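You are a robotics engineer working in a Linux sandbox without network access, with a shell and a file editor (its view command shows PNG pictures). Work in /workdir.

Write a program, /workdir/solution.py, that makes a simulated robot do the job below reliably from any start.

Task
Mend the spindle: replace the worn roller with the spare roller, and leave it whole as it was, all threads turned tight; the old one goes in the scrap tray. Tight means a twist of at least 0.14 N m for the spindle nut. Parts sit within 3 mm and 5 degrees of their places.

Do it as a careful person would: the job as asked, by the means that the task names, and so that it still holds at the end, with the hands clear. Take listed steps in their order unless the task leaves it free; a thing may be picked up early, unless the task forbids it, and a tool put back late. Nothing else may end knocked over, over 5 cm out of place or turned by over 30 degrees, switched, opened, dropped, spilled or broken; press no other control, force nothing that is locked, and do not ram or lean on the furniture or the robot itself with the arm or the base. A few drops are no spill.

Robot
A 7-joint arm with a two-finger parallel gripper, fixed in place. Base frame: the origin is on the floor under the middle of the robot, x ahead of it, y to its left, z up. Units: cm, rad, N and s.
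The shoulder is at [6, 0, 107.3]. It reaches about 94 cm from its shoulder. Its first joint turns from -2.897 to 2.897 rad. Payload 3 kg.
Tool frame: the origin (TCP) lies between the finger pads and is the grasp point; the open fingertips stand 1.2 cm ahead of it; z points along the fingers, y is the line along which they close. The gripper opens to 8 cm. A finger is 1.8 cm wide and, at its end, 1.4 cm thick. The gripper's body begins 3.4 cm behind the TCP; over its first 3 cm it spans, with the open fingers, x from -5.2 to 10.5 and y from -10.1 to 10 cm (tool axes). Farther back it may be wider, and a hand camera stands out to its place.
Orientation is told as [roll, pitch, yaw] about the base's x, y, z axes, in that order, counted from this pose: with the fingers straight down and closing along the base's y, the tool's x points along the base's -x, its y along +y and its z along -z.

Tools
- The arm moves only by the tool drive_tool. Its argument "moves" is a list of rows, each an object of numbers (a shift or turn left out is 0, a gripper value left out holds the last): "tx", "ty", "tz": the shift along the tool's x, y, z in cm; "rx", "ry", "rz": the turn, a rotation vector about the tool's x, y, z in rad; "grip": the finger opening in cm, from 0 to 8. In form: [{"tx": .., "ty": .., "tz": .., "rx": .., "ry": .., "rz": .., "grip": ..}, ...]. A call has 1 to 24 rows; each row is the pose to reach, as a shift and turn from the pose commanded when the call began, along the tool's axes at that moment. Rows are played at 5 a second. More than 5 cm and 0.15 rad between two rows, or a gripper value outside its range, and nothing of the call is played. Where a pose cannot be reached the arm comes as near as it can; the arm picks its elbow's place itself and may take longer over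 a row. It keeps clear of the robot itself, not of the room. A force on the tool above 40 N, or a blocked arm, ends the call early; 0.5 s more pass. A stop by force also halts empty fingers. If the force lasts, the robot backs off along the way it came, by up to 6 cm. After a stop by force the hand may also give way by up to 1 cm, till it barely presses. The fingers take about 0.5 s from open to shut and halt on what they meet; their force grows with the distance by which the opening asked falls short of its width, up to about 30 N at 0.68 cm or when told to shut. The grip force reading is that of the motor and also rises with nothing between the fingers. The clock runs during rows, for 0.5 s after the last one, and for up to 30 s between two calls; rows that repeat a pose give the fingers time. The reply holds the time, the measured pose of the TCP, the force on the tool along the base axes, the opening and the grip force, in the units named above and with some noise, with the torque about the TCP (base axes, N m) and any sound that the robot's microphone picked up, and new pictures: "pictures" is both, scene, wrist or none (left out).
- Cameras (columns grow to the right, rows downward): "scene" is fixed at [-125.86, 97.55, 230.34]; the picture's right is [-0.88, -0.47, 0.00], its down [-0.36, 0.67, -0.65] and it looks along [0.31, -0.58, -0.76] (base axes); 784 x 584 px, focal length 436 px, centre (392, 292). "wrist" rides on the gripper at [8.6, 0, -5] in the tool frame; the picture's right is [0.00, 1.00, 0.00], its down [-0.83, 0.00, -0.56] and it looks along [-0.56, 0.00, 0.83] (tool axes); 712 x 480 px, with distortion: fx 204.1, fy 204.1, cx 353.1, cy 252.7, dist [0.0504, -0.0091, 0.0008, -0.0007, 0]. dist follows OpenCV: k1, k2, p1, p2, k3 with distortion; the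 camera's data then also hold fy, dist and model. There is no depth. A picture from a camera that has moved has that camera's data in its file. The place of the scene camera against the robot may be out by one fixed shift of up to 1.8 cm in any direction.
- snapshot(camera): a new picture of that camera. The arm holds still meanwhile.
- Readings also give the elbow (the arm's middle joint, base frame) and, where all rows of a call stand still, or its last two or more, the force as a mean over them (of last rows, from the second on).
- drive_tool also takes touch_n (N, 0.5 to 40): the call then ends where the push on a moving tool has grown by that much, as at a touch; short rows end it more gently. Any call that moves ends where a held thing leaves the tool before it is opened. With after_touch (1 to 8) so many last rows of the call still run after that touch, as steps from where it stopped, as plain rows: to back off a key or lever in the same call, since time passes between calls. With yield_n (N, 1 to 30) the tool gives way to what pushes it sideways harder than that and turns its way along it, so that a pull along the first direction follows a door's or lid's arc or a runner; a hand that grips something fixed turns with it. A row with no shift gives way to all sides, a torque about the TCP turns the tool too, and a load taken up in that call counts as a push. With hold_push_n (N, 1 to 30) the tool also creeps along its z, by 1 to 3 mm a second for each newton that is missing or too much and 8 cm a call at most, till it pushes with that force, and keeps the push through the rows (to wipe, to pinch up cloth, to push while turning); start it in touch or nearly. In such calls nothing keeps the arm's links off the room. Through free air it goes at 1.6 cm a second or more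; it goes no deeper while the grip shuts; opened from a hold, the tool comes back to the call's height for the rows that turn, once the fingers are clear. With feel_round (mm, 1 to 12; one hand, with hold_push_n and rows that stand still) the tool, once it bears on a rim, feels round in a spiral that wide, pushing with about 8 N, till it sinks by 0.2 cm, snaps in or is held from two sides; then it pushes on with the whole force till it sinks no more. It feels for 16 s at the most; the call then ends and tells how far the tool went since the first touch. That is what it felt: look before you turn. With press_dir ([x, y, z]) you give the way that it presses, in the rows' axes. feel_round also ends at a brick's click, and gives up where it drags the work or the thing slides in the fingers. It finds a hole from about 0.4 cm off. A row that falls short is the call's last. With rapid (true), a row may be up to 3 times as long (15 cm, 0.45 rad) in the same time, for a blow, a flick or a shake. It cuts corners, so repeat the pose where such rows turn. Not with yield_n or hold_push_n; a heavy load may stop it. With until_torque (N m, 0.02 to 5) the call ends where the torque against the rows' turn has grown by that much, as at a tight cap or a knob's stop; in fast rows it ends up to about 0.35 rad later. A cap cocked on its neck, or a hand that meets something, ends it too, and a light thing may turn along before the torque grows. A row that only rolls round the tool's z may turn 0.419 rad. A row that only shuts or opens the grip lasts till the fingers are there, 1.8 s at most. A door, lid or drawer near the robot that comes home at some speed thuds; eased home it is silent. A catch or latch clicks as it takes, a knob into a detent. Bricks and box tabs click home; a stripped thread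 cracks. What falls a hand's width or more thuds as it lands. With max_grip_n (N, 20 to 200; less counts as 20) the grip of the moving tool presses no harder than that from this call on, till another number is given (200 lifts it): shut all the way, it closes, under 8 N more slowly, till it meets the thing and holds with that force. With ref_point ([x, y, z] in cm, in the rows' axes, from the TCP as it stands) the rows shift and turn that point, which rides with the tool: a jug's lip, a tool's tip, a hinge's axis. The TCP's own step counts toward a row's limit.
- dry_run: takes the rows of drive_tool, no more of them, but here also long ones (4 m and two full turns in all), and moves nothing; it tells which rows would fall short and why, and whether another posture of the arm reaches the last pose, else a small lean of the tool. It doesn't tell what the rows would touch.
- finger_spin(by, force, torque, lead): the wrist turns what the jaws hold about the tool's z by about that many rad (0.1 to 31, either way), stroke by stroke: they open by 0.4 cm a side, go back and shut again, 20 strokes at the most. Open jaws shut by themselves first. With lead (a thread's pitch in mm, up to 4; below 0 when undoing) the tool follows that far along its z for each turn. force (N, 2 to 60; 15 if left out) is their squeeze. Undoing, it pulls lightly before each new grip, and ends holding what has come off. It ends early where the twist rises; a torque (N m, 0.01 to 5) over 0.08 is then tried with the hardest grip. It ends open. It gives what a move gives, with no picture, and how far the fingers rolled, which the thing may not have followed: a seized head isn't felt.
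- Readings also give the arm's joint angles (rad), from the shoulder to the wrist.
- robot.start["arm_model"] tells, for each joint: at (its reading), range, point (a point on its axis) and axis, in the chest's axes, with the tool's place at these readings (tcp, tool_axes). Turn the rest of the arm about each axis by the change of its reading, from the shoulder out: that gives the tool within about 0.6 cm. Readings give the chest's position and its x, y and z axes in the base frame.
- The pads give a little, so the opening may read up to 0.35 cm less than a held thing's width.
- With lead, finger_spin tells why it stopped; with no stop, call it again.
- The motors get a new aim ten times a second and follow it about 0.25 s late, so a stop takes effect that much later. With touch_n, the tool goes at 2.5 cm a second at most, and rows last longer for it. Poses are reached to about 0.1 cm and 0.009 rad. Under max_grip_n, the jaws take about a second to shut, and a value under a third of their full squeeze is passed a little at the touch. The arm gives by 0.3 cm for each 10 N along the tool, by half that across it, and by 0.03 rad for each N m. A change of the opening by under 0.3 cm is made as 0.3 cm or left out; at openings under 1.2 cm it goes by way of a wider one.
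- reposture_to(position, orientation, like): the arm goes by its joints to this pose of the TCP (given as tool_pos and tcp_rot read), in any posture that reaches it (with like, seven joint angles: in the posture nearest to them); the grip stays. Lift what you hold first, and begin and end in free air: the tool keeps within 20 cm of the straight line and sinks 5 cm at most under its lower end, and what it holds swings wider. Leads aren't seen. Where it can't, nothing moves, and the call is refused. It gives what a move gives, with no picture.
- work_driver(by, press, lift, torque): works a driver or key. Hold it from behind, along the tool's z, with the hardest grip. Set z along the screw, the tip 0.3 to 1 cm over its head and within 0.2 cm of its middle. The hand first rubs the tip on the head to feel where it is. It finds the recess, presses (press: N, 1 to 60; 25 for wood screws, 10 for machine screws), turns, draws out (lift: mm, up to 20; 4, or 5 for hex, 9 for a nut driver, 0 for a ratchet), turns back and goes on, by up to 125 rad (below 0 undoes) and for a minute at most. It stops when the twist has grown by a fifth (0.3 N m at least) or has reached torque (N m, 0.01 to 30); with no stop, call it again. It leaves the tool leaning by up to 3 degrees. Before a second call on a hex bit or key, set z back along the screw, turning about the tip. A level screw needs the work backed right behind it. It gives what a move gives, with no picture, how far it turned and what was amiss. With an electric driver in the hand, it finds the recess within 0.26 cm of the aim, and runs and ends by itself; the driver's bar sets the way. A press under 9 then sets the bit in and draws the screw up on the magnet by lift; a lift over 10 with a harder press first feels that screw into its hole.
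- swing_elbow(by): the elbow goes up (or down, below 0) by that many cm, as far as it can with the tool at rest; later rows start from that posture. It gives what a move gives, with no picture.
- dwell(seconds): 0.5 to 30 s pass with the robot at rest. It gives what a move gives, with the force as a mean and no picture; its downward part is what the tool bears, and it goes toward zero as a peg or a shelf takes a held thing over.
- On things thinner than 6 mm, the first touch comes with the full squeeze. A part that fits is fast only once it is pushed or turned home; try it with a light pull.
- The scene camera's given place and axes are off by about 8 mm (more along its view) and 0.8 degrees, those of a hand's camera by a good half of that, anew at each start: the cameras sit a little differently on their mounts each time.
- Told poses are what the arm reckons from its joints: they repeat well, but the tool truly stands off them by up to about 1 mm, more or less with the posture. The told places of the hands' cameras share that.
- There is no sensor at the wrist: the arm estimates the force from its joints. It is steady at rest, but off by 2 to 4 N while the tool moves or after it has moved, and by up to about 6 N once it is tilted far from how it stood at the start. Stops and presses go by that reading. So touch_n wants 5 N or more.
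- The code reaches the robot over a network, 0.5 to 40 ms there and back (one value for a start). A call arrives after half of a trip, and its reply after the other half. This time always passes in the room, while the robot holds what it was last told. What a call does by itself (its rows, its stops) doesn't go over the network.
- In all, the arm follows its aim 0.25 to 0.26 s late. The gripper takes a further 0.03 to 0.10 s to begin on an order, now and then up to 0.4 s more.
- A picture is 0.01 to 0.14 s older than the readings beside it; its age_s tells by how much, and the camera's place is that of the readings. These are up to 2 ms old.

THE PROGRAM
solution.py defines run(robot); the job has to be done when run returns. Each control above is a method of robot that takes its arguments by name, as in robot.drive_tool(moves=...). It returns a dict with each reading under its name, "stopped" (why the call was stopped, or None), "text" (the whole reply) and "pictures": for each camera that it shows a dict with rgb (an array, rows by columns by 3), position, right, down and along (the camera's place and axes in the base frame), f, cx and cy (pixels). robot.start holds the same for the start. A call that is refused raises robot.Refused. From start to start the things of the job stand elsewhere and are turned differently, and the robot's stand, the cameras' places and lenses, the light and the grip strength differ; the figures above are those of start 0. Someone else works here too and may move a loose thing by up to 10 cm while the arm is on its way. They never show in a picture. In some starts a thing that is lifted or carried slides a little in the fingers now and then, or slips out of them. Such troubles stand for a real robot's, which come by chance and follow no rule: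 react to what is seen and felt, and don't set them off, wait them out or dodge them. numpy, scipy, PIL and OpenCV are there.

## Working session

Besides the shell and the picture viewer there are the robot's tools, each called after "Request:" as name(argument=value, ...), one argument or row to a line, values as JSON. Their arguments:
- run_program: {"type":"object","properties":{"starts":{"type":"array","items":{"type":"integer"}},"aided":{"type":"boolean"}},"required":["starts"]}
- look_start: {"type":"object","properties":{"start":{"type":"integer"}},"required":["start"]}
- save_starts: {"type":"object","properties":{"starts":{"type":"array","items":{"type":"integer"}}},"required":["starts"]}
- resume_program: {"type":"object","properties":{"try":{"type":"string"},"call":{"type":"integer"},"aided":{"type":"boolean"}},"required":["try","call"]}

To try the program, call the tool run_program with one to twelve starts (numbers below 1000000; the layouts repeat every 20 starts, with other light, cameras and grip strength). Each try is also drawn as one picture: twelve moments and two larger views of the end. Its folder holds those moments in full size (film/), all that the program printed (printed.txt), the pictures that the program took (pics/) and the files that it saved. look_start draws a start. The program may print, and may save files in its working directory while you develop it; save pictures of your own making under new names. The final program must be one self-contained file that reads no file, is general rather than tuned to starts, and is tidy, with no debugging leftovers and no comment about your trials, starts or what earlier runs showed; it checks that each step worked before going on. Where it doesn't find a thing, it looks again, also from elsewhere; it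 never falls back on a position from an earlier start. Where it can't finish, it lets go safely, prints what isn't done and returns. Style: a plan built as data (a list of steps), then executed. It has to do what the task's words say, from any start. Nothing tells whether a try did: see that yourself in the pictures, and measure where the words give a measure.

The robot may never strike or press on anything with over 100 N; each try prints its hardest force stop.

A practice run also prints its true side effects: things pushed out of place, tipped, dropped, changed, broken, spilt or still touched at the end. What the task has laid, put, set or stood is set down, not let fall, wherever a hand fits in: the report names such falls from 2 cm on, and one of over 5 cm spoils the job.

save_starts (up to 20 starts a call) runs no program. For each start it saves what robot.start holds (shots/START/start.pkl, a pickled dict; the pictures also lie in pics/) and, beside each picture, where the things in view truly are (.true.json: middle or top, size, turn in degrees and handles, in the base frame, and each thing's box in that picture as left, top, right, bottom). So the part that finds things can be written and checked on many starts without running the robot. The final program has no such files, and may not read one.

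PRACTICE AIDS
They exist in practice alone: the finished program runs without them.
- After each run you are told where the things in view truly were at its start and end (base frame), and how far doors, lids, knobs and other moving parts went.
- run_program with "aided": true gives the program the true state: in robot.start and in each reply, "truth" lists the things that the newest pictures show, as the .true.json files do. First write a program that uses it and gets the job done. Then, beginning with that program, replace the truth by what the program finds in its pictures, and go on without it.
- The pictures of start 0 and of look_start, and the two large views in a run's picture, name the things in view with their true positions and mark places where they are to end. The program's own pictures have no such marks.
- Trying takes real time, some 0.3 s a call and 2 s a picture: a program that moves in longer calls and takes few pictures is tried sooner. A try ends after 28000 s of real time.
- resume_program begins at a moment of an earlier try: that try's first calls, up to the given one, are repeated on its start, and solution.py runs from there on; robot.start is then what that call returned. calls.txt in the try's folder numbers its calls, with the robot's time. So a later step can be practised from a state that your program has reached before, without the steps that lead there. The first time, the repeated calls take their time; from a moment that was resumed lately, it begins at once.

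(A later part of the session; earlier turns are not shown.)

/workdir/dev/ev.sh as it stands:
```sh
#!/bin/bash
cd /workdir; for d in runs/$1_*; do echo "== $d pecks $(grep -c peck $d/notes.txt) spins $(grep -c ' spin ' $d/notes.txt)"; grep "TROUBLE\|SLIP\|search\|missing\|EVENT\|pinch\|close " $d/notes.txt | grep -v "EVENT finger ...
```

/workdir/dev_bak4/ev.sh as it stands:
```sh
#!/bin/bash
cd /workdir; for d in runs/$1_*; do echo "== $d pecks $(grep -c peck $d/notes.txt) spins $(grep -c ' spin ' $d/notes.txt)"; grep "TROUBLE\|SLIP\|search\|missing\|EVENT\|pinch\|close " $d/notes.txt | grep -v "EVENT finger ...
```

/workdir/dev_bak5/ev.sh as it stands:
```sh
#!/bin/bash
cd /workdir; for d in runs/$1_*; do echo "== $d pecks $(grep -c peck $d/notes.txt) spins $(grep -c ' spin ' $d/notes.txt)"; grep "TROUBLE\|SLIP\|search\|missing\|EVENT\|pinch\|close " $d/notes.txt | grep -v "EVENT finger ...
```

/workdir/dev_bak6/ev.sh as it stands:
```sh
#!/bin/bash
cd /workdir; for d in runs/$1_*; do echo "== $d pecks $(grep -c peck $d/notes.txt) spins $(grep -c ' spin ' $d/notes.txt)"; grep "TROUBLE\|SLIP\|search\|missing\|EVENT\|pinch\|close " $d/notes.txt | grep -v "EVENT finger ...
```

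```bash
cd /workdir; dev/ev.sh 037 | cut -c1-120
```

```text
== runs/037_start1102 pecks 7 spins 6
== runs/037_start2000 pecks 7 spins 6
== runs/037_start2001 pecks 7 spins 6
c301 p49 t722 SLIP nut [24.84 52.28 81.62]
c309 p52 t730 search nut 0.356 [24.96 56.13 75.49] [0.50 0.87 0.00]
c314 p54 t758 close nut 0.384 [0.11 0.10 -0.02] [0.36 0.92 0.18]
== runs/037_start2003 pecks 7 spins 6
== runs/037_start2004 pecks 7 spins 6
c239 p42 t618 SLIP upper roller [48.88 37.99 98.76]
c246 p45 t625 search upper roller 0.651 [48.97 38.04 73.95] [0.00 0.00 1.00]
== runs/037_start2005 pecks 7 spins 6
== runs/037_start2006 pecks 7 spins 6
== runs/037_start2007 pecks 7 spins 6
c99 p20 t364 SLIP collar [45.78 -46.70 78.13]
c107 p23 t373 search collar 0.574 [45.82 -46.83 74.00] [0.00 0.00 1.00]
c134 p27 t482 SLIP spacer [43.77 -71.52 96.97]
c142 p30 t489 search spacer 0.713 [44.84 -77.35 74.00] [0.00 0.00 1.00]
== runs/037_start2008 pecks 7 spins 6
c222 p41 t584 SLIP upper roller [45.11 -41.82 85.63]
c232 p44 t594 search upper roller 0.631 [47.29 -41.57 75.57] [0.97 0.26 0.00]
c237 p46 t619 close upper roller 0.566 [0.08 0.13 0.04] [0.97 0.23 -0.01]
c242 p46 t626 SLIP upper roller [48.93 -41.04 81.65]
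c250 p49 t636 search upper roller 0.533 [52.46 -41.19 73.97] [0.00 0.00 1.00]
c306 p56 t737 pinch collar 2.500
c344 p61 t793 SLIP nut [39.07 -61.31 88.01]
c354 p64 t802 search nut 0.686 [39.07 -61.39 73.97] [0.00 0.00 1.00]
== runs/037_start2009 pecks 7 spins 6
== runs/037_start2010 pecks 7 spins 6
c186 p37 t505 search spare roller 0.668 [50.95 49.93 73.99] [0.00 0.00 1.00]
== runs/037_start2017 pecks 7 spins 6
```

Request:
run_program(
  starts=[2111,2112,2113,2114,2115,2116,2118,2119,2102,2100,2104,2107],
)

```text
start 2111: the program ran to its end; ended at 914 s after 341 calls; force stops 0; side effects: none; picture: runs/038_start2111/film.png
truly, at the start (base frame, cm): rubber roller middle [28.4, 56.7, 79.3], turned -45.0 degrees; spare roller middle [26.7, 70.8, 75.7], turned 58.0 degrees; rubber roller middle [28.4, 56.7, 88.5], turned -45.0 degrees; steel collar middle [28.4, 56.7, 90.7], turned -45.0 degrees; bronze bush middle [28.4, 56.7, 91.8], turned -45.0 degrees; spindle nut middle [28.4, 56.7, 93.1], turned -45.0 degrees; worn roller middle [28.4, 56.7, 83.9], turned -45.0 degrees; scrap tray top [17.8, 67.3, 74.4], turned -45.0 degrees; scrap tray middle [17.8, 67.3, 75.5], turned -45.0 degrees
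truly, at the end (base frame, cm): rubber roller middle [28.4, 56.7, 79.3], turned -45.0 degrees; spare roller middle [28.4, 56.7, 83.9], turned 51.0 degrees; rubber roller middle [28.4, 56.7, 88.5], turned -45.0 degrees; steel collar middle [28.4, 56.7, 90.7], turned -46.0 degrees; bronze bush middle [28.4, 56.7, 91.8], turned -46.0 degrees; spindle nut middle [28.4, 56.7, 93.1], turned -28.0 degrees; worn roller middle [17.3, 67.1, 76.1], turned -29.0 degrees; scrap tray top [17.8, 67.3, 74.4], turned -45.0 degrees; scrap tray middle [17.8, 67.3, 75.5], turned -45.0 degrees
truly, parts that move: brown mailer left inner wall turns from 90 (shut) to 0 (open) degrees: 0 at the start, 0 to 0 on the way, 0 at the end; brown mailer left wall top turns from 90 (shut) to 0 (open) degrees: 0 at the start, 0 to 0 on the way, 0 at the end; brown mailer left outer wall turns from 90 (shut) to 0 (open) degrees: -0 at the start, -0 to -0 on the way, -0 at the end; brown mailer left back ear turns from 90 (shut) to 0 (open) degrees: 0 at the start, 0 to 0 on the way, 0 at the end; brown mailer left front ear turns from 90 (shut) to 0 (open) degrees: -0 at the start, -0 to -0 on the way, -0 at the end
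The spindle is mended.

start 2112: the program ran to its end; ended at 878 s after 337 calls; force stops 0; side effects: none; picture: runs/038_start2112/film.png
truly, at the start (base frame, cm): rubber roller middle [70.2, 0.0, 79.3], turned -90.0 degrees; spare roller middle [60.7, -14.9, 75.7], turned -131.0 degrees; rubber roller middle [70.2, 0.0, 88.5], turned -90.0 degrees; steel collar middle [70.2, 0.0, 90.7], turned -90.0 degrees; bronze bush middle [70.2, 0.0, 91.8], turned -90.0 degrees; spindle nut middle [70.2, 0.0, 93.1], turned -90.0 degrees; worn roller middle [70.2, 0.0, 83.9], turned -90.0 degrees; scrap tray top [75.8, -10.0, 74.4], turned 33.0 degrees
truly, at the end (base frame, cm): rubber roller middle [70.2, 0.0, 79.3], turned -90.0 degrees; spare roller middle [70.2, 0.0, 83.9], turned -133.0 degrees; rubber roller middle [70.2, 0.0, 88.5], turned -90.0 degrees; steel collar middle [70.2, 0.0, 90.7], turned -94.0 degrees; spindle nut middle [70.2, 0.0, 93.1], turned -67.0 degrees; worn roller middle [75.9, -10.2, 76.1], turned 79.0 degrees; scrap tray top [75.8, -10.0, 74.4], turned 33.0 degrees; scrap tray middle [75.8, -10.0, 75.5], turned 33.0 degrees; leaflet middle [104.0, -19.3, 87.3], turned -81.0 degrees
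truly, parts that move: brown mailer left inner wall turns from 90 (shut) to 0 (open) degrees: 0 at the start, 0 to 0 on the way, 0 at the end; brown mailer left wall top turns from 90 (shut) to 0 (open) degrees: 0 at the start, 0 to 0 on the way, 0 at the end; brown mailer left outer wall turns from 90 (shut) to 0 (open) degrees: -0 at the start, -0 to -0 on the way, -0 at the end; brown mailer left front ear turns from 90 (shut) to 0 (open) degrees: -0 at the start, -0 to -0 on the way, -0 at the end; brown mailer left back ear turns from 90 (shut) to 0 (open) degrees: 0 at the start, 0 to 0 on the way, 0 at the end
The spindle is mended.

start 2113: the program ran to its end; ended at 1656 s after 451 calls; force stops 0; side effects: none; picture: runs/038_start2113/film.png
truly, at the start (base frame, cm): rubber roller middle [60.2, 50.0, 79.3], turned -90.0 degrees; nylon spacer middle [60.2, 50.0, 81.6], turned -90.0 degrees; spare roller middle [50.4, 36.0, 75.7], turned 131.0 degrees; nylon spacer middle [60.2, 50.0, 86.2], turned -90.0 degrees; rubber roller middle [60.2, 50.0, 88.5], turned -90.0 degrees; steel collar middle [60.2, 50.0, 90.7], turned -90.0 degrees; bronze bush middle [60.2, 50.0, 91.8], turned -90.0 degrees; spindle nut middle [60.2, 50.0, 93.1], turned -90.0 degrees; worn roller middle [60.2, 50.0, 83.9], turned -90.0 degrees; scrap tray top [60.2, 65.0, 74.4], turned -90.0 degrees; jotter middle [49.7, 15.5, 74.8], turned -87.0 degrees
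truly, at the end (base frame, cm): rubber roller middle [60.2, 50.0, 79.3], turned -90.0 degrees; spare roller middle [60.2, 50.0, 83.9], turned 134.0 degrees; nylon spacer middle [60.2, 50.0, 86.2], turned -88.0 degrees; rubber roller middle [54.0, -7.2, 75.9], turned -104.0 degrees; steel collar middle [46.7, 57.6, 74.5], turned -90.0 degrees; bronze bush middle [63.2, 39.4, 74.6], turned -121.0 degrees; spindle nut middle [48.2, 48.5, 74.7], turned -107.0 degrees; scrap tray top [60.2, 65.0, 74.4], turned -90.0 degrees; diary middle [61.5, 15.5, 74.8], turned -92.0 degrees; leaflet middle [82.6, 44.4, 87.3], turned -81.0 degrees; jotter middle [49.3, 15.3, 74.8], turned -88.0 degrees; planner middle [73.3, 15.5, 74.8], turned -86.0 degrees; brown mailer left inner wall middle [57.2, 5.5, 74.2], turned to 0.0 degrees (shut 90.0, open 0.0); brown mailer left wall top middle [57.2, 1.9, 74.2], turned to 0.6 degrees (shut 90.0, open 0.0)
truly, parts that move: brown mailer left inner wall turns from 90 (shut) to 0 (open) degrees: 0 at the start, 0 to 0 on the way, 0 at the end; brown mailer left wall top turns from 90 (shut) to 0 (open) degrees: 0 at the start, 0 to 0.6 on the way, 0.6 at the end; brown mailer left outer wall turns from 90 (shut) to 0 (open) degrees: -0 at the start, -0 to -0 on the way, -0 at the end; brown mailer left front ear turns from 90 (shut) to 0 (open) degrees: -0 at the start, -0 to -0 on the way, 0 at the end; brown mailer left back ear turns from 90 (shut) to 0 (open) degrees: 0 at the start, 0 to 0 on the way, 0 at the end; brown mailer front wall turns from 90 (shut) to 0 (open) degrees: 0 at the start, 0 to 0 on the way, 0 at the end; brown mailer left lid wing turns from 90 (shut) to 0 (open) degrees: 0 at the start, 0 to 0 on the way,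 0 at the end
Stopped: the upper roller was not found. Not done: put back the upper roller; put back the collar; put back the bush; screw the nut tight; check the tray; take the hand away

start 2114: the program ran to its end; ended at 908 s after 344 calls; force stops 0; side effects: none; picture: runs/038_start2114/film.png
truly, at the start (base frame, cm): rubber roller middle [53.2, 46.1, 79.3], turned -45.0 degrees; spare roller middle [37.4, 41.0, 75.7], turned -55.0 degrees; rubber roller middle [53.2, 46.1, 88.5], turned -45.0 degrees; steel collar middle [53.2, 46.1, 90.7], turned -45.0 degrees; bronze bush middle [53.2, 46.1, 91.8], turned -45.0 degrees; spindle nut middle [53.2, 46.1, 93.1], turned -45.0 degrees; worn roller middle [53.2, 46.1, 83.9], turned -45.0 degrees; scrap tray top [42.6, 56.7, 74.4], turned -45.0 degrees
truly, at the end (base frame, cm): rubber roller middle [53.2, 46.1, 79.3], turned -45.0 degrees; spare roller middle [53.1, 46.1, 83.9], turned -63.0 degrees; rubber roller middle [53.2, 46.1, 88.5], turned -46.0 degrees; steel collar middle [53.2, 46.1, 90.7], turned -50.0 degrees; bronze bush middle [53.2, 46.1, 91.8], turned -38.0 degrees; spindle nut middle [53.2, 46.1, 93.1], turned 140.0 degrees; worn roller middle [42.3, 56.6, 76.1], turned -21.0 degrees; scrap tray top [42.6, 56.7, 74.4], turned -45.0 degrees; scrap tray middle [42.6, 56.7, 75.5], turned -45.0 degrees; leaflet middle [71.5, 57.9, 87.3], turned -47.0 degrees
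truly, parts that move: brown mailer left inner wall turns from 90 (shut) to 0 (open) degrees: 0 at the start, 0 to 0 on the way, 0 at the end; brown mailer left outer wall turns from 90 (shut) to 0 (open) degrees: -0 at the start, -0 to -0 on the way, -0 at the end
The spindle is mended.

start 2115: the program ran to its end; ended at 946 s after 351 calls; force stops 0; side effects: none; picture: runs/038_start2115/film.png
truly, at the start (base frame, cm): rubber roller middle [75.2, -5.0, 79.3], turned -90.0 degrees; spare roller middle [76.6, -27.7, 75.7], turned -154.0 degrees; rubber roller middle [75.2, -5.0, 88.5], turned -90.0 degrees; steel collar middle [75.2, -5.0, 90.7], turned -90.0 degrees; bronze bush middle [75.2, -5.0, 91.8], turned -90.0 degrees; spindle nut middle [75.2, -5.0, 93.1], turned -90.0 degrees; worn roller middle [75.2, -5.0, 83.9], turned -90.0 degrees; scrap tray top [75.2, 10.0, 74.4], turned -90.0 degrees
truly, at the end (base frame, cm): rubber roller middle [75.2, -5.0, 79.3], turned -88.0 degrees; spare roller middle [75.2, -4.9, 83.9], turned -154.0 degrees; rubber roller middle [75.2, -4.9, 88.5], turned -137.0 degrees; steel collar middle [75.2, -5.0, 90.7], turned -91.0 degrees; bronze bush middle [75.2, -5.0, 91.8], turned -87.0 degrees; spindle nut middle [75.2, -5.0, 93.1], turned -91.0 degrees; worn roller middle [74.9, 10.4, 76.1], turned -64.0 degrees; scrap tray top [75.2, 10.1, 74.4], turned -90.0 degrees; scrap tray middle [75.2, 10.1, 75.5], turned -90.0 degrees
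truly, parts that move: brown mailer left inner wall turns from 90 (shut) to 0 (open) degrees: 0 at the start, 0 to 0 on the way, 0 at the end; brown mailer left outer wall turns from 90 (shut) to 0 (open) degrees: -0 at the start, -0 to -0 on the way, -0 at the end; brown mailer left front ear turns from 90 (shut) to 0 (open) degrees: -0 at the start, -0 to -0 on the way, -0 at the end; brown mailer left back ear turns from 90 (shut) to 0 (open) degrees: 0 at the start, 0 to 0 on the way, 0 at the end; brown mailer left wall top turns from 90 (shut) to 0 (open) degrees: 0 at the start, 0 to 0 on the way, 0 at the end; brown mailer left lid wing turns from 90 (shut) to 0 (open) degrees: 0 at the start, 0 to 0 on the way, 0 at the end
The spindle is mended.

start 2116: the program ran to its end; ended at 966 s after 343 calls; force stops 0; side effects: none; picture: runs/038_start2116/film.png
truly, at the start (base frame, cm): rubber roller middle [53.2, 60.2, 79.3], turned -45.0 degrees; nylon spacer middle [53.2, 60.2, 81.6], turned -45.0 degrees; spare roller middle [55.9, 42.3, 75.7], turned -66.0 degrees; nylon spacer middle [53.2, 60.2, 86.2], turned -45.0 degrees; rubber roller middle [53.2, 60.2, 88.5], turned -45.0 degrees; steel collar middle [53.2, 60.2, 90.7], turned -45.0 degrees; bronze bush middle [53.2, 60.2, 91.8], turned -45.0 degrees; spindle nut middle [53.2, 60.2, 93.1], turned -45.0 degrees; worn roller middle [53.2, 60.2, 83.9], turned -45.0 degrees; scrap tray top [42.6, 70.9, 74.4], turned -45.0 degrees
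truly, at the end (base frame, cm): rubber roller middle [53.2, 60.2, 79.3], turned -45.0 degrees; spare roller middle [53.2, 60.3, 83.9], turned -54.0 degrees; rubber roller middle [53.2, 60.2, 88.5], turned -46.0 degrees; steel collar middle [53.1, 60.3, 90.7], turned -45.0 degrees; bronze bush middle [53.2, 60.2, 91.8], turned -44.0 degrees; spindle nut middle [53.2, 60.2, 93.1], turned -73.0 degrees; worn roller middle [42.3, 70.8, 76.1], turned -35.0 degrees; scrap tray top [42.6, 70.9, 74.4], turned -45.0 degrees; scrap tray middle [42.6, 70.9, 75.5], turned -45.0 degrees
truly, parts that move: brown mailer left inner wall turns from 90 (shut) to 0 (open) degrees: 0 at the start, 0 to 0 on the way, 0 at the end; brown mailer left outer wall turns from 90 (shut) to 0 (open) degrees: -0 at the start, -0 to -0 on the way, -0 at the end; brown mailer left back ear turns from 90 (shut) to 0 (open) degrees: 0 at the start, 0 to 0 on the way, 0 at the end; brown mailer left front ear turns from 90 (shut) to 0 (open) degrees: -0 at the start, -0 to -0 on the way, -0 at the end; brown mailer left wall top turns from 90 (shut) to 0 (open) degrees: 0 at the start, 0 to 0 on the way, 0 at the end; brown mailer left lid wing turns from 90 (shut) to 0 (open) degrees: 0 at the start, 0 to 0 on the way, 0 at the end
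The spindle is mended.

start 2118: the program ran to its end; ended at 1567 s after 444 calls; force stops 0; side effects: none; picture: runs/038_start2118/film.png
truly, at the start (base frame, cm): rubber roller middle [25.0, 65.2, 79.3], turned 0.0 degrees; nylon spacer middle [25.0, 65.2, 81.6], turned 0.0 degrees; spare roller middle [34.7, 66.4, 75.7], turned 11.0 degrees; nylon spacer middle [25.0, 65.2, 86.2], turned 0.0 degrees; rubber roller middle [25.0, 65.2, 88.5], turned 0.0 degrees; spindle nut middle [25.0, 65.2, 93.1], turned 0.0 degrees; worn roller middle [25.0, 65.2, 83.9], turned 0.0 degrees; scrap tray top [29.3, 53.3, 74.4], turned 79.0 degrees
truly, at the end (base frame, cm): rubber roller middle [25.0, 65.2, 79.3], turned 0.0 degrees; spare roller middle [25.0, 65.2, 83.9], turned -120.0 degrees; rubber roller middle [25.0, 65.2, 88.5], turned -2.0 degrees; steel collar middle [25.0, 65.2, 90.7], turned 14.0 degrees; bronze bush middle [25.0, 65.2, 91.8], turned -7.0 degrees; spindle nut middle [-12.9, 67.6, 74.7], turned 178.0 degrees; worn roller middle [29.0, 53.5, 76.1], turned 4.0 degrees; scrap tray top [29.3, 53.3, 74.4], turned 79.0 degrees; leaflet middle [29.2, 92.1, 87.3], turned -17.0 degrees; diary middle [59.5, 66.5, 74.8], turned -2.0 degrees; planner middle [59.5, 78.3, 74.8], turned 4.0 degrees; scrap tray middle [29.3, 53.3, 75.5], turned 79.0 degrees; jotter middle [59.5, 54.7, 74.8], turned 3.0 degrees; brown mailer left inner wall middle [69.3, 61.6, 74.1], turned to 0.0 degrees (shut 90.0, open 0.0)
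truly, parts that move: brown mailer left inner wall turns from 90 (shut) to 0 (open) degrees: 0 at the start, 0 to 0 on the way, 0 at the end; brown mailer left outer wall turns from 90 (shut) to 0 (open) degrees: -0 at the start, -0 to -0 on the way, -0 at the end; brown mailer left wall top turns from 90 (shut) to 0 (open) degrees: 0 at the start, 0 to 0 on the way, 0 at the end; brown mailer left back ear turns from 90 (shut) to 0 (open) degrees: 0 at the start, 0 to 0 on the way, 0 at the end
Stopped: the nut was not found. Not done: screw the nut tight; check the tray; take the hand away

start 2119: the program ran to its end; ended at 957 s after 357 calls; force stops 0; side effects: none; picture: runs/038_start2119/film.png
truly, at the start (base frame, cm): rubber roller middle [49.6, 49.6, 79.3], turned -45.0 degrees; spare roller middle [61.1, 35.7, 75.7], turned -34.0 degrees; rubber roller middle [49.6, 49.6, 88.5], turned -45.0 degrees; steel collar middle [49.6, 49.6, 90.7], turned -45.0 degrees; bronze bush middle [49.6, 49.6, 91.8], turned -45.0 degrees; spindle nut middle [49.6, 49.6, 93.1], turned -45.0 degrees; worn roller middle [49.6, 49.6, 83.9], turned -45.0 degrees; scrap tray top [39.0, 60.2, 74.4], turned -45.0 degrees
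truly, at the end (base frame, cm): rubber roller middle [49.6, 49.6, 79.3], turned -45.0 degrees; spare roller middle [49.6, 49.6, 83.9], turned -29.0 degrees; rubber roller middle [49.6, 49.6, 88.5], turned -77.0 degrees; steel collar middle [49.7, 49.6, 90.7], turned -46.0 degrees; bronze bush middle [49.7, 49.6, 91.8], turned -40.0 degrees; spindle nut middle [49.6, 49.6, 93.1], turned -36.0 degrees; worn roller middle [38.4, 60.2, 76.1], turned -28.0 degrees; scrap tray top [39.0, 60.3, 74.4], turned -45.0 degrees; scrap tray middle [39.0, 60.3, 75.5], turned -45.0 degrees
truly, parts that move: brown mailer left inner wall turns from 90 (shut) to 0 (open) degrees: 0 at the start, 0 to 0 on the way, 0 at the end; brown mailer left wall top turns from 90 (shut) to 0 (open) degrees: 0 at the start, 0 to 0 on the way, 0 at the end; brown mailer left outer wall turns from 90 (shut) to 0 (open) degrees: -0 at the start, -0 to -0 on the way, -0 at the end; brown mailer left front ear turns from 90 (shut) to 0 (open) degrees: -0 at the start, -0 to -0 on the way, -0 at the end; brown mailer left back ear turns from 90 (shut) to 0 (open) degrees: 0 at the start, 0 to 0 on the way, 0 at the end
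The spindle is mended.

start 2102: the program ran to its end; ended at 972 s after 368 calls; force stops 0; side effects: none; picture: runs/038_start2102/film.png
truly, at the start (base frame, cm): rubber roller middle [0.0, 70.2, 79.3], turned 0.0 degrees; spare roller middle [10.5, 75.7, 75.7], turned 52.0 degrees; rubber roller middle [0.0, 70.2, 88.5], turned 0.0 degrees; spindle nut middle [0.0, 70.2, 93.1], turned 0.0 degrees; worn roller middle [0.0, 70.2, 83.9], turned 0.0 degrees; scrap tray top [-0.9, 59.4, 74.4], turned -162.0 degrees
truly, at the end (base frame, cm): rubber roller middle [0.0, 70.2, 79.3], turned 0.0 degrees; spare roller middle [0.0, 70.2, 83.9], turned -82.0 degrees; rubber roller middle [0.0, 70.2, 88.5], turned 0.0 degrees; steel collar middle [0.0, 70.2, 90.7], turned -1.0 degrees; bronze bush middle [0.0, 70.2, 91.8], turned 20.0 degrees; spindle nut middle [0.0, 70.2, 93.1], turned -11.0 degrees; worn roller middle [-1.4, 59.5, 76.1], turned -10.0 degrees; scrap tray top [-0.9, 59.4, 74.4], turned -162.0 degrees; scrap tray middle [-0.9, 59.4, 75.5], turned -162.0 degrees
truly, parts that move: brown mailer left inner wall turns from 90 (shut) to 0 (open) degrees: 0 at the start, 0 to 0 on the way, 0 at the end; brown mailer left wall top turns from 90 (shut) to 0 (open) degrees: 0 at the start, 0 to 0 on the way, 0 at the end; brown mailer left outer wall turns from 90 (shut) to 0 (open) degrees: -0 at the start, -0 to -0 on the way, -0 at the end; brown mailer left front ear turns from 90 (shut) to 0 (open) degrees: -0 at the start, -0 to -0 on the way, -0 at the end; brown mailer left back ear turns from 90 (shut) to 0 (open) degrees: 0 at the start, 0 to 0 on the way, 0 at the end
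The spindle is mended.

start 2100: the program ran to its end; ended at 1088 s after 377 calls; force stops 0; side effects: none; picture: runs/038_start2100/film.png
truly, at the start (base frame, cm): rubber roller middle [42.6, 35.5, 79.3], turned -45.0 degrees; spare roller middle [51.5, 26.6, 75.7], turned -125.0 degrees; rubber roller middle [42.6, 35.5, 88.5], turned -45.0 degrees; steel collar middle [42.6, 35.5, 90.7], turned -45.0 degrees; bronze bush middle [42.6, 35.5, 91.8], turned -45.0 degrees; spindle nut middle [42.6, 35.5, 93.1], turned -45.0 degrees; worn roller middle [42.6, 35.5, 83.9], turned -45.0 degrees; scrap tray top [32.0, 46.1, 74.4], turned -45.0 degrees
truly, at the end (base frame, cm): rubber roller middle [42.6, 35.5, 79.3], turned -45.0 degrees; spare roller middle [42.5, 35.5, 83.9], turned 118.0 degrees; rubber roller middle [42.5, 35.5, 88.5], turned -45.0 degrees; steel collar middle [42.5, 35.5, 90.7], turned -50.0 degrees; bronze bush middle [42.6, 35.5, 91.8], turned -58.0 degrees; spindle nut middle [42.6, 35.5, 93.1], turned 97.0 degrees; worn roller middle [31.6, 46.0, 76.1], turned -28.0 degrees; scrap tray top [32.0, 46.1, 74.4], turned -45.0 degrees; scrap tray middle [32.0, 46.1, 75.5], turned -45.0 degrees
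truly, parts that move: brown mailer left inner wall turns from 90 (shut) to 0 (open) degrees: 0 at the start, 0 to 0 on the way, 0 at the end; brown mailer left outer wall turns from 90 (shut) to 0 (open) degrees: -0 at the start, -0 to -0 on the way, -0 at the end; brown mailer left back ear turns from 90 (shut) to 0 (open) degrees: 0 at the start, 0 to 0 on the way, 0 at the end; brown mailer left front ear turns from 90 (shut) to 0 (open) degrees: -0 at the start, -0 to -0 on the way, -0 at the end; brown mailer left lid wing turns from 90 (shut) to 0 (open) degrees: 0 at the start, 0 to 0 on the way, 0 at the end; brown mailer left wall top turns from 90 (shut) to 0 (open) degrees: 0 at the start, 0 to 0 on the way, 0 at the end
The spindle is mended.

start 2104: the program ran to its end; ended at 903 s after 345 calls; force stops 0; side effects: none; picture: runs/038_start2104/film.png
truly, at the start (base frame, cm): rubber roller middle [63.8, 42.6, 79.3], turned -45.0 degrees; nylon spacer middle [63.8, 42.6, 81.6], turned -45.0 degrees; spare roller middle [68.0, 49.4, 75.7], turned 29.0 degrees; nylon spacer middle [63.8, 42.6, 86.2], turned -45.0 degrees; rubber roller middle [63.8, 42.6, 88.5], turned -45.0 degrees; steel collar middle [63.8, 42.6, 90.7], turned -45.0 degrees; bronze bush middle [63.8, 42.6, 91.8], turned -45.0 degrees; spindle nut middle [63.8, 42.6, 93.1], turned -45.0 degrees; worn roller middle [63.8, 42.6, 83.9], turned -45.0 degrees; scrap tray top [53.2, 53.2, 74.4], turned -45.0 degrees
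truly, at the end (base frame, cm): rubber roller middle [63.8, 42.6, 79.3], turned -45.0 degrees; spare roller middle [63.8, 42.6, 83.9], turned 44.0 degrees; rubber roller middle [63.8, 42.6, 88.5], turned -45.0 degrees; steel collar middle [63.8, 42.6, 90.7], turned -57.0 degrees; bronze bush middle [63.8, 42.6, 91.8], turned -46.0 degrees; spindle nut middle [63.8, 42.6, 93.1], turned -48.0 degrees; worn roller middle [52.9, 53.2, 76.1], turned -21.0 degrees; scrap tray top [53.2, 53.2, 74.4], turned -45.0 degrees; scrap tray middle [53.2, 53.2, 75.5], turned -45.0 degrees
truly, parts that move: brown mailer left inner wall turns from 90 (shut) to 0 (open) degrees: 0 at the start, 0 to 0 on the way, 0 at the end; brown mailer left wall top turns from 90 (shut) to 0 (open) degrees: 0 at the start, 0 to 0 on the way, 0 at the end; brown mailer left outer wall turns from 90 (shut) to 0 (open) degrees: -0 at the start, -0 to -0 on the way, -0 at the end; brown mailer left front ear turns from 90 (shut) to 0 (open) degrees: -0 at the start, -0 to -0 on the way, -0 at the end; brown mailer left back ear turns from 90 (shut) to 0 (open) degrees: 0 at the start, 0 to 0 on the way, 0 at the end
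The spindle is mended.

start 2107: the program ran to its end; ended at 994 s after 357 calls; force stops 0; side effects: none; picture: runs/038_start2107/film.png
truly, at the start (base frame, cm): rubber roller middle [53.2, -60.3, 79.3], turned -135.0 degrees; spare roller middle [45.8, -55.4, 75.7], turned -160.0 degrees; nylon spacer middle [53.2, -60.3, 86.2], turned -135.0 degrees; rubber roller middle [53.2, -60.3, 88.5], turned -135.0 degrees; steel collar middle [53.2, -60.3, 90.7], turned -135.0 degrees; bronze bush middle [53.2, -60.3, 91.8], turned -135.0 degrees; spindle nut middle [53.2, -60.3, 93.1], turned -135.0 degrees; worn roller middle [53.2, -60.3, 83.9], turned -135.0 degrees; scrap tray top [63.8, -49.7, 74.4], turned -135.0 degrees
truly, at the end (base frame, cm): rubber roller middle [53.2, -60.3, 79.3], turned -135.0 degrees; spare roller middle [53.2, -60.3, 83.9], turned -163.0 degrees; rubber roller middle [53.2, -60.3, 88.5], turned -135.0 degrees; steel collar middle [53.2, -60.3, 90.7], turned -136.0 degrees; bronze bush middle [53.2, -60.2, 91.8], turned -134.0 degrees; spindle nut middle [53.2, -60.3, 93.1], turned -157.0 degrees; worn roller middle [63.7, -49.4, 76.1], turned -112.0 degrees; scrap tray top [63.8, -49.7, 74.4], turned -135.0 degrees; scrap tray middle [63.8, -49.7, 75.5], turned -135.0 degrees
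truly, parts that move: brown mailer left inner wall turns from 90 (shut) to 0 (open) degrees: 0 at the start, 0 to 0 on the way, 0 at the end; brown mailer left wall top turns from 90 (shut) to 0 (open) degrees: 0 at the start, 0 to 0 on the way, 0 at the end; brown mailer left outer wall turns from 90 (shut) to 0 (open) degrees: -0 at the start, -0 to -0 on the way, -0 at the end; brown mailer left front ear turns from 90 (shut) to 0 (open) degrees: -0 at the start, -0 to -0 on the way, -0 at the end; brown mailer left back ear turns from 90 (shut) to 0 (open) degrees: 0 at the start, 0 to 0 on the way, 0 at the end
The spindle is mended.
```

```bash
cd /workdir; dev/ev.sh 038 2>&1 | tail -40; ls runs | tail -15
```

```text
c367 p74 t1013 search nut 0.107 [31.75 47.34 75.73] [0.00 1.00 0.00]
c371 p75 t1035 search nut 0.145 [33.05 48.56 75.73] [-0.97 0.26 0.00]
c371 p75 t1035 TROUBLE nut the nut was not found
c377 p78 t1057 search nut 0.126 [31.44 48.61 75.73] [1.00 0.00 0.00]
c379 p79 t1074 search nut 0.126 [31.44 48.61 75.73] [1.00 0.00 0.00]
c381 p80 t1089 search nut 0.102 [27.52 50.55 75.73] [0.71 0.71 0.00]
c383 p81 t1103 search nut 0.099 [33.59 48.08 75.73] [-0.97 0.26 0.00]
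c385 p82 t1117 search nut 0.108 [33.63 48.35 75.73] [-0.97 0.26 0.00]
c387 p83 t1132 search nut 0.115 [31.79 48.28 75.73] [0.97 0.26 0.00]
c389 p84 t1148 search nut 0.115 [31.79 48.28 75.73] [0.97 0.26 0.00]
c391 p85 t1164 search nut 0.081 [31.72 47.20 75.73] [0.50 0.87 0.00]
c393 p86 t1182 search nut 0.109 [31.74 47.37 75.73] [0.00 1.00 0.00]
c395 p87 t1200 search nut 0.145 [32.94 48.49 75.73] [-0.97 0.26 0.00]
c395 p87 t1200 TROUBLE nut the nut was not found
c401 p90 t1221 search nut 0.102 [31.54 48.24 75.73] [1.00 0.00 0.00]
c403 p91 t1236 search nut 0.102 [31.54 48.24 75.73] [1.00 0.00 0.00]
c405 p92 t1251 search nut 0.099 [33.46 48.15 75.73] [-0.97 0.26 0.00]
c407 p93 t1266 search nut 0.095 [33.64 48.08 75.73] [-0.97 0.26 0.00]
c409 p94 t1282 search nut 0.098 [33.50 48.37 75.73] [-0.97 0.26 0.00]
c411 p95 t1297 search nut 0.136 [31.67 48.15 75.73] [0.97 0.26 0.00]
c413 p96 t1316 search nut 0.136 [31.67 48.15 75.73] [0.97 0.26 0.00]
c415 p97 t1334 search nut 0.071 [31.61 48.51 75.73] [1.00 0.00 0.00]
c417 p98 t1353 search nut 0.096 [31.59 47.41 75.73] [0.00 1.00 0.00]
c419 p99 t1371 search nut 0.166 [33.03 48.64 75.73] [-0.97 0.26 0.00]
c419 p99 t1371 TROUBLE nut the nut was not found
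c425 p102 t1392 search nut 0.111 [31.52 48.61 75.73] [1.00 0.00 0.00]
c427 p103 t1409 search nut 0.111 [31.52 48.61 75.73] [1.00 0.00 0.00]
c429 p104 t1424 search nut 0.085 [33.53 47.86 75.73] [-0.87 0.50 0.00]
c431 p105 t1440 search nut 0.088 [33.65 48.03 75.73] [-0.97 0.26 0.00]
c433 p106 t1456 search nut 0.100 [33.49 48.16 75.73] [-0.97 0.26 0.00]
c435 p107 t1472 search nut 0.133 [31.74 48.15 75.73] [0.97 0.26 0.00]
c437 p108 t1492 search nut 0.133 [31.74 48.15 75.73] [0.97 0.26 0.00]
c439 p109 t1511 search nut 0.068 [31.67 47.35 75.73] [0.50 0.87 0.00]
c441 p110 t1530 search nut 0.116 [31.54 47.47 75.73] [0.00 1.00 0.00]
c443 p111 t1548 search nut 0.136 [32.95 48.38 75.73] [-0.97 0.26 0.00]
c443 p111 t1548 TROUBLE nut the nut was not found
== runs/038_start2119 pecks 7 spins 6
c121 p24 t422 SLIP upper roller [28.57 51.16 82.80]
c131 p27 t432 search upper roller 0.654 [28.51 51.13 73.94] [0.00 0.00 1.00]
c277 p48 t704 pinch collar 2.410
037_start2009
037_start2010
037_start2017
038_start2100
038_start2102
038_start2104
038_start2107
038_start2111
038_start2112
038_start2113
038_start2114
038_start2115
038_start2116
038_start2118
038_start2119
```

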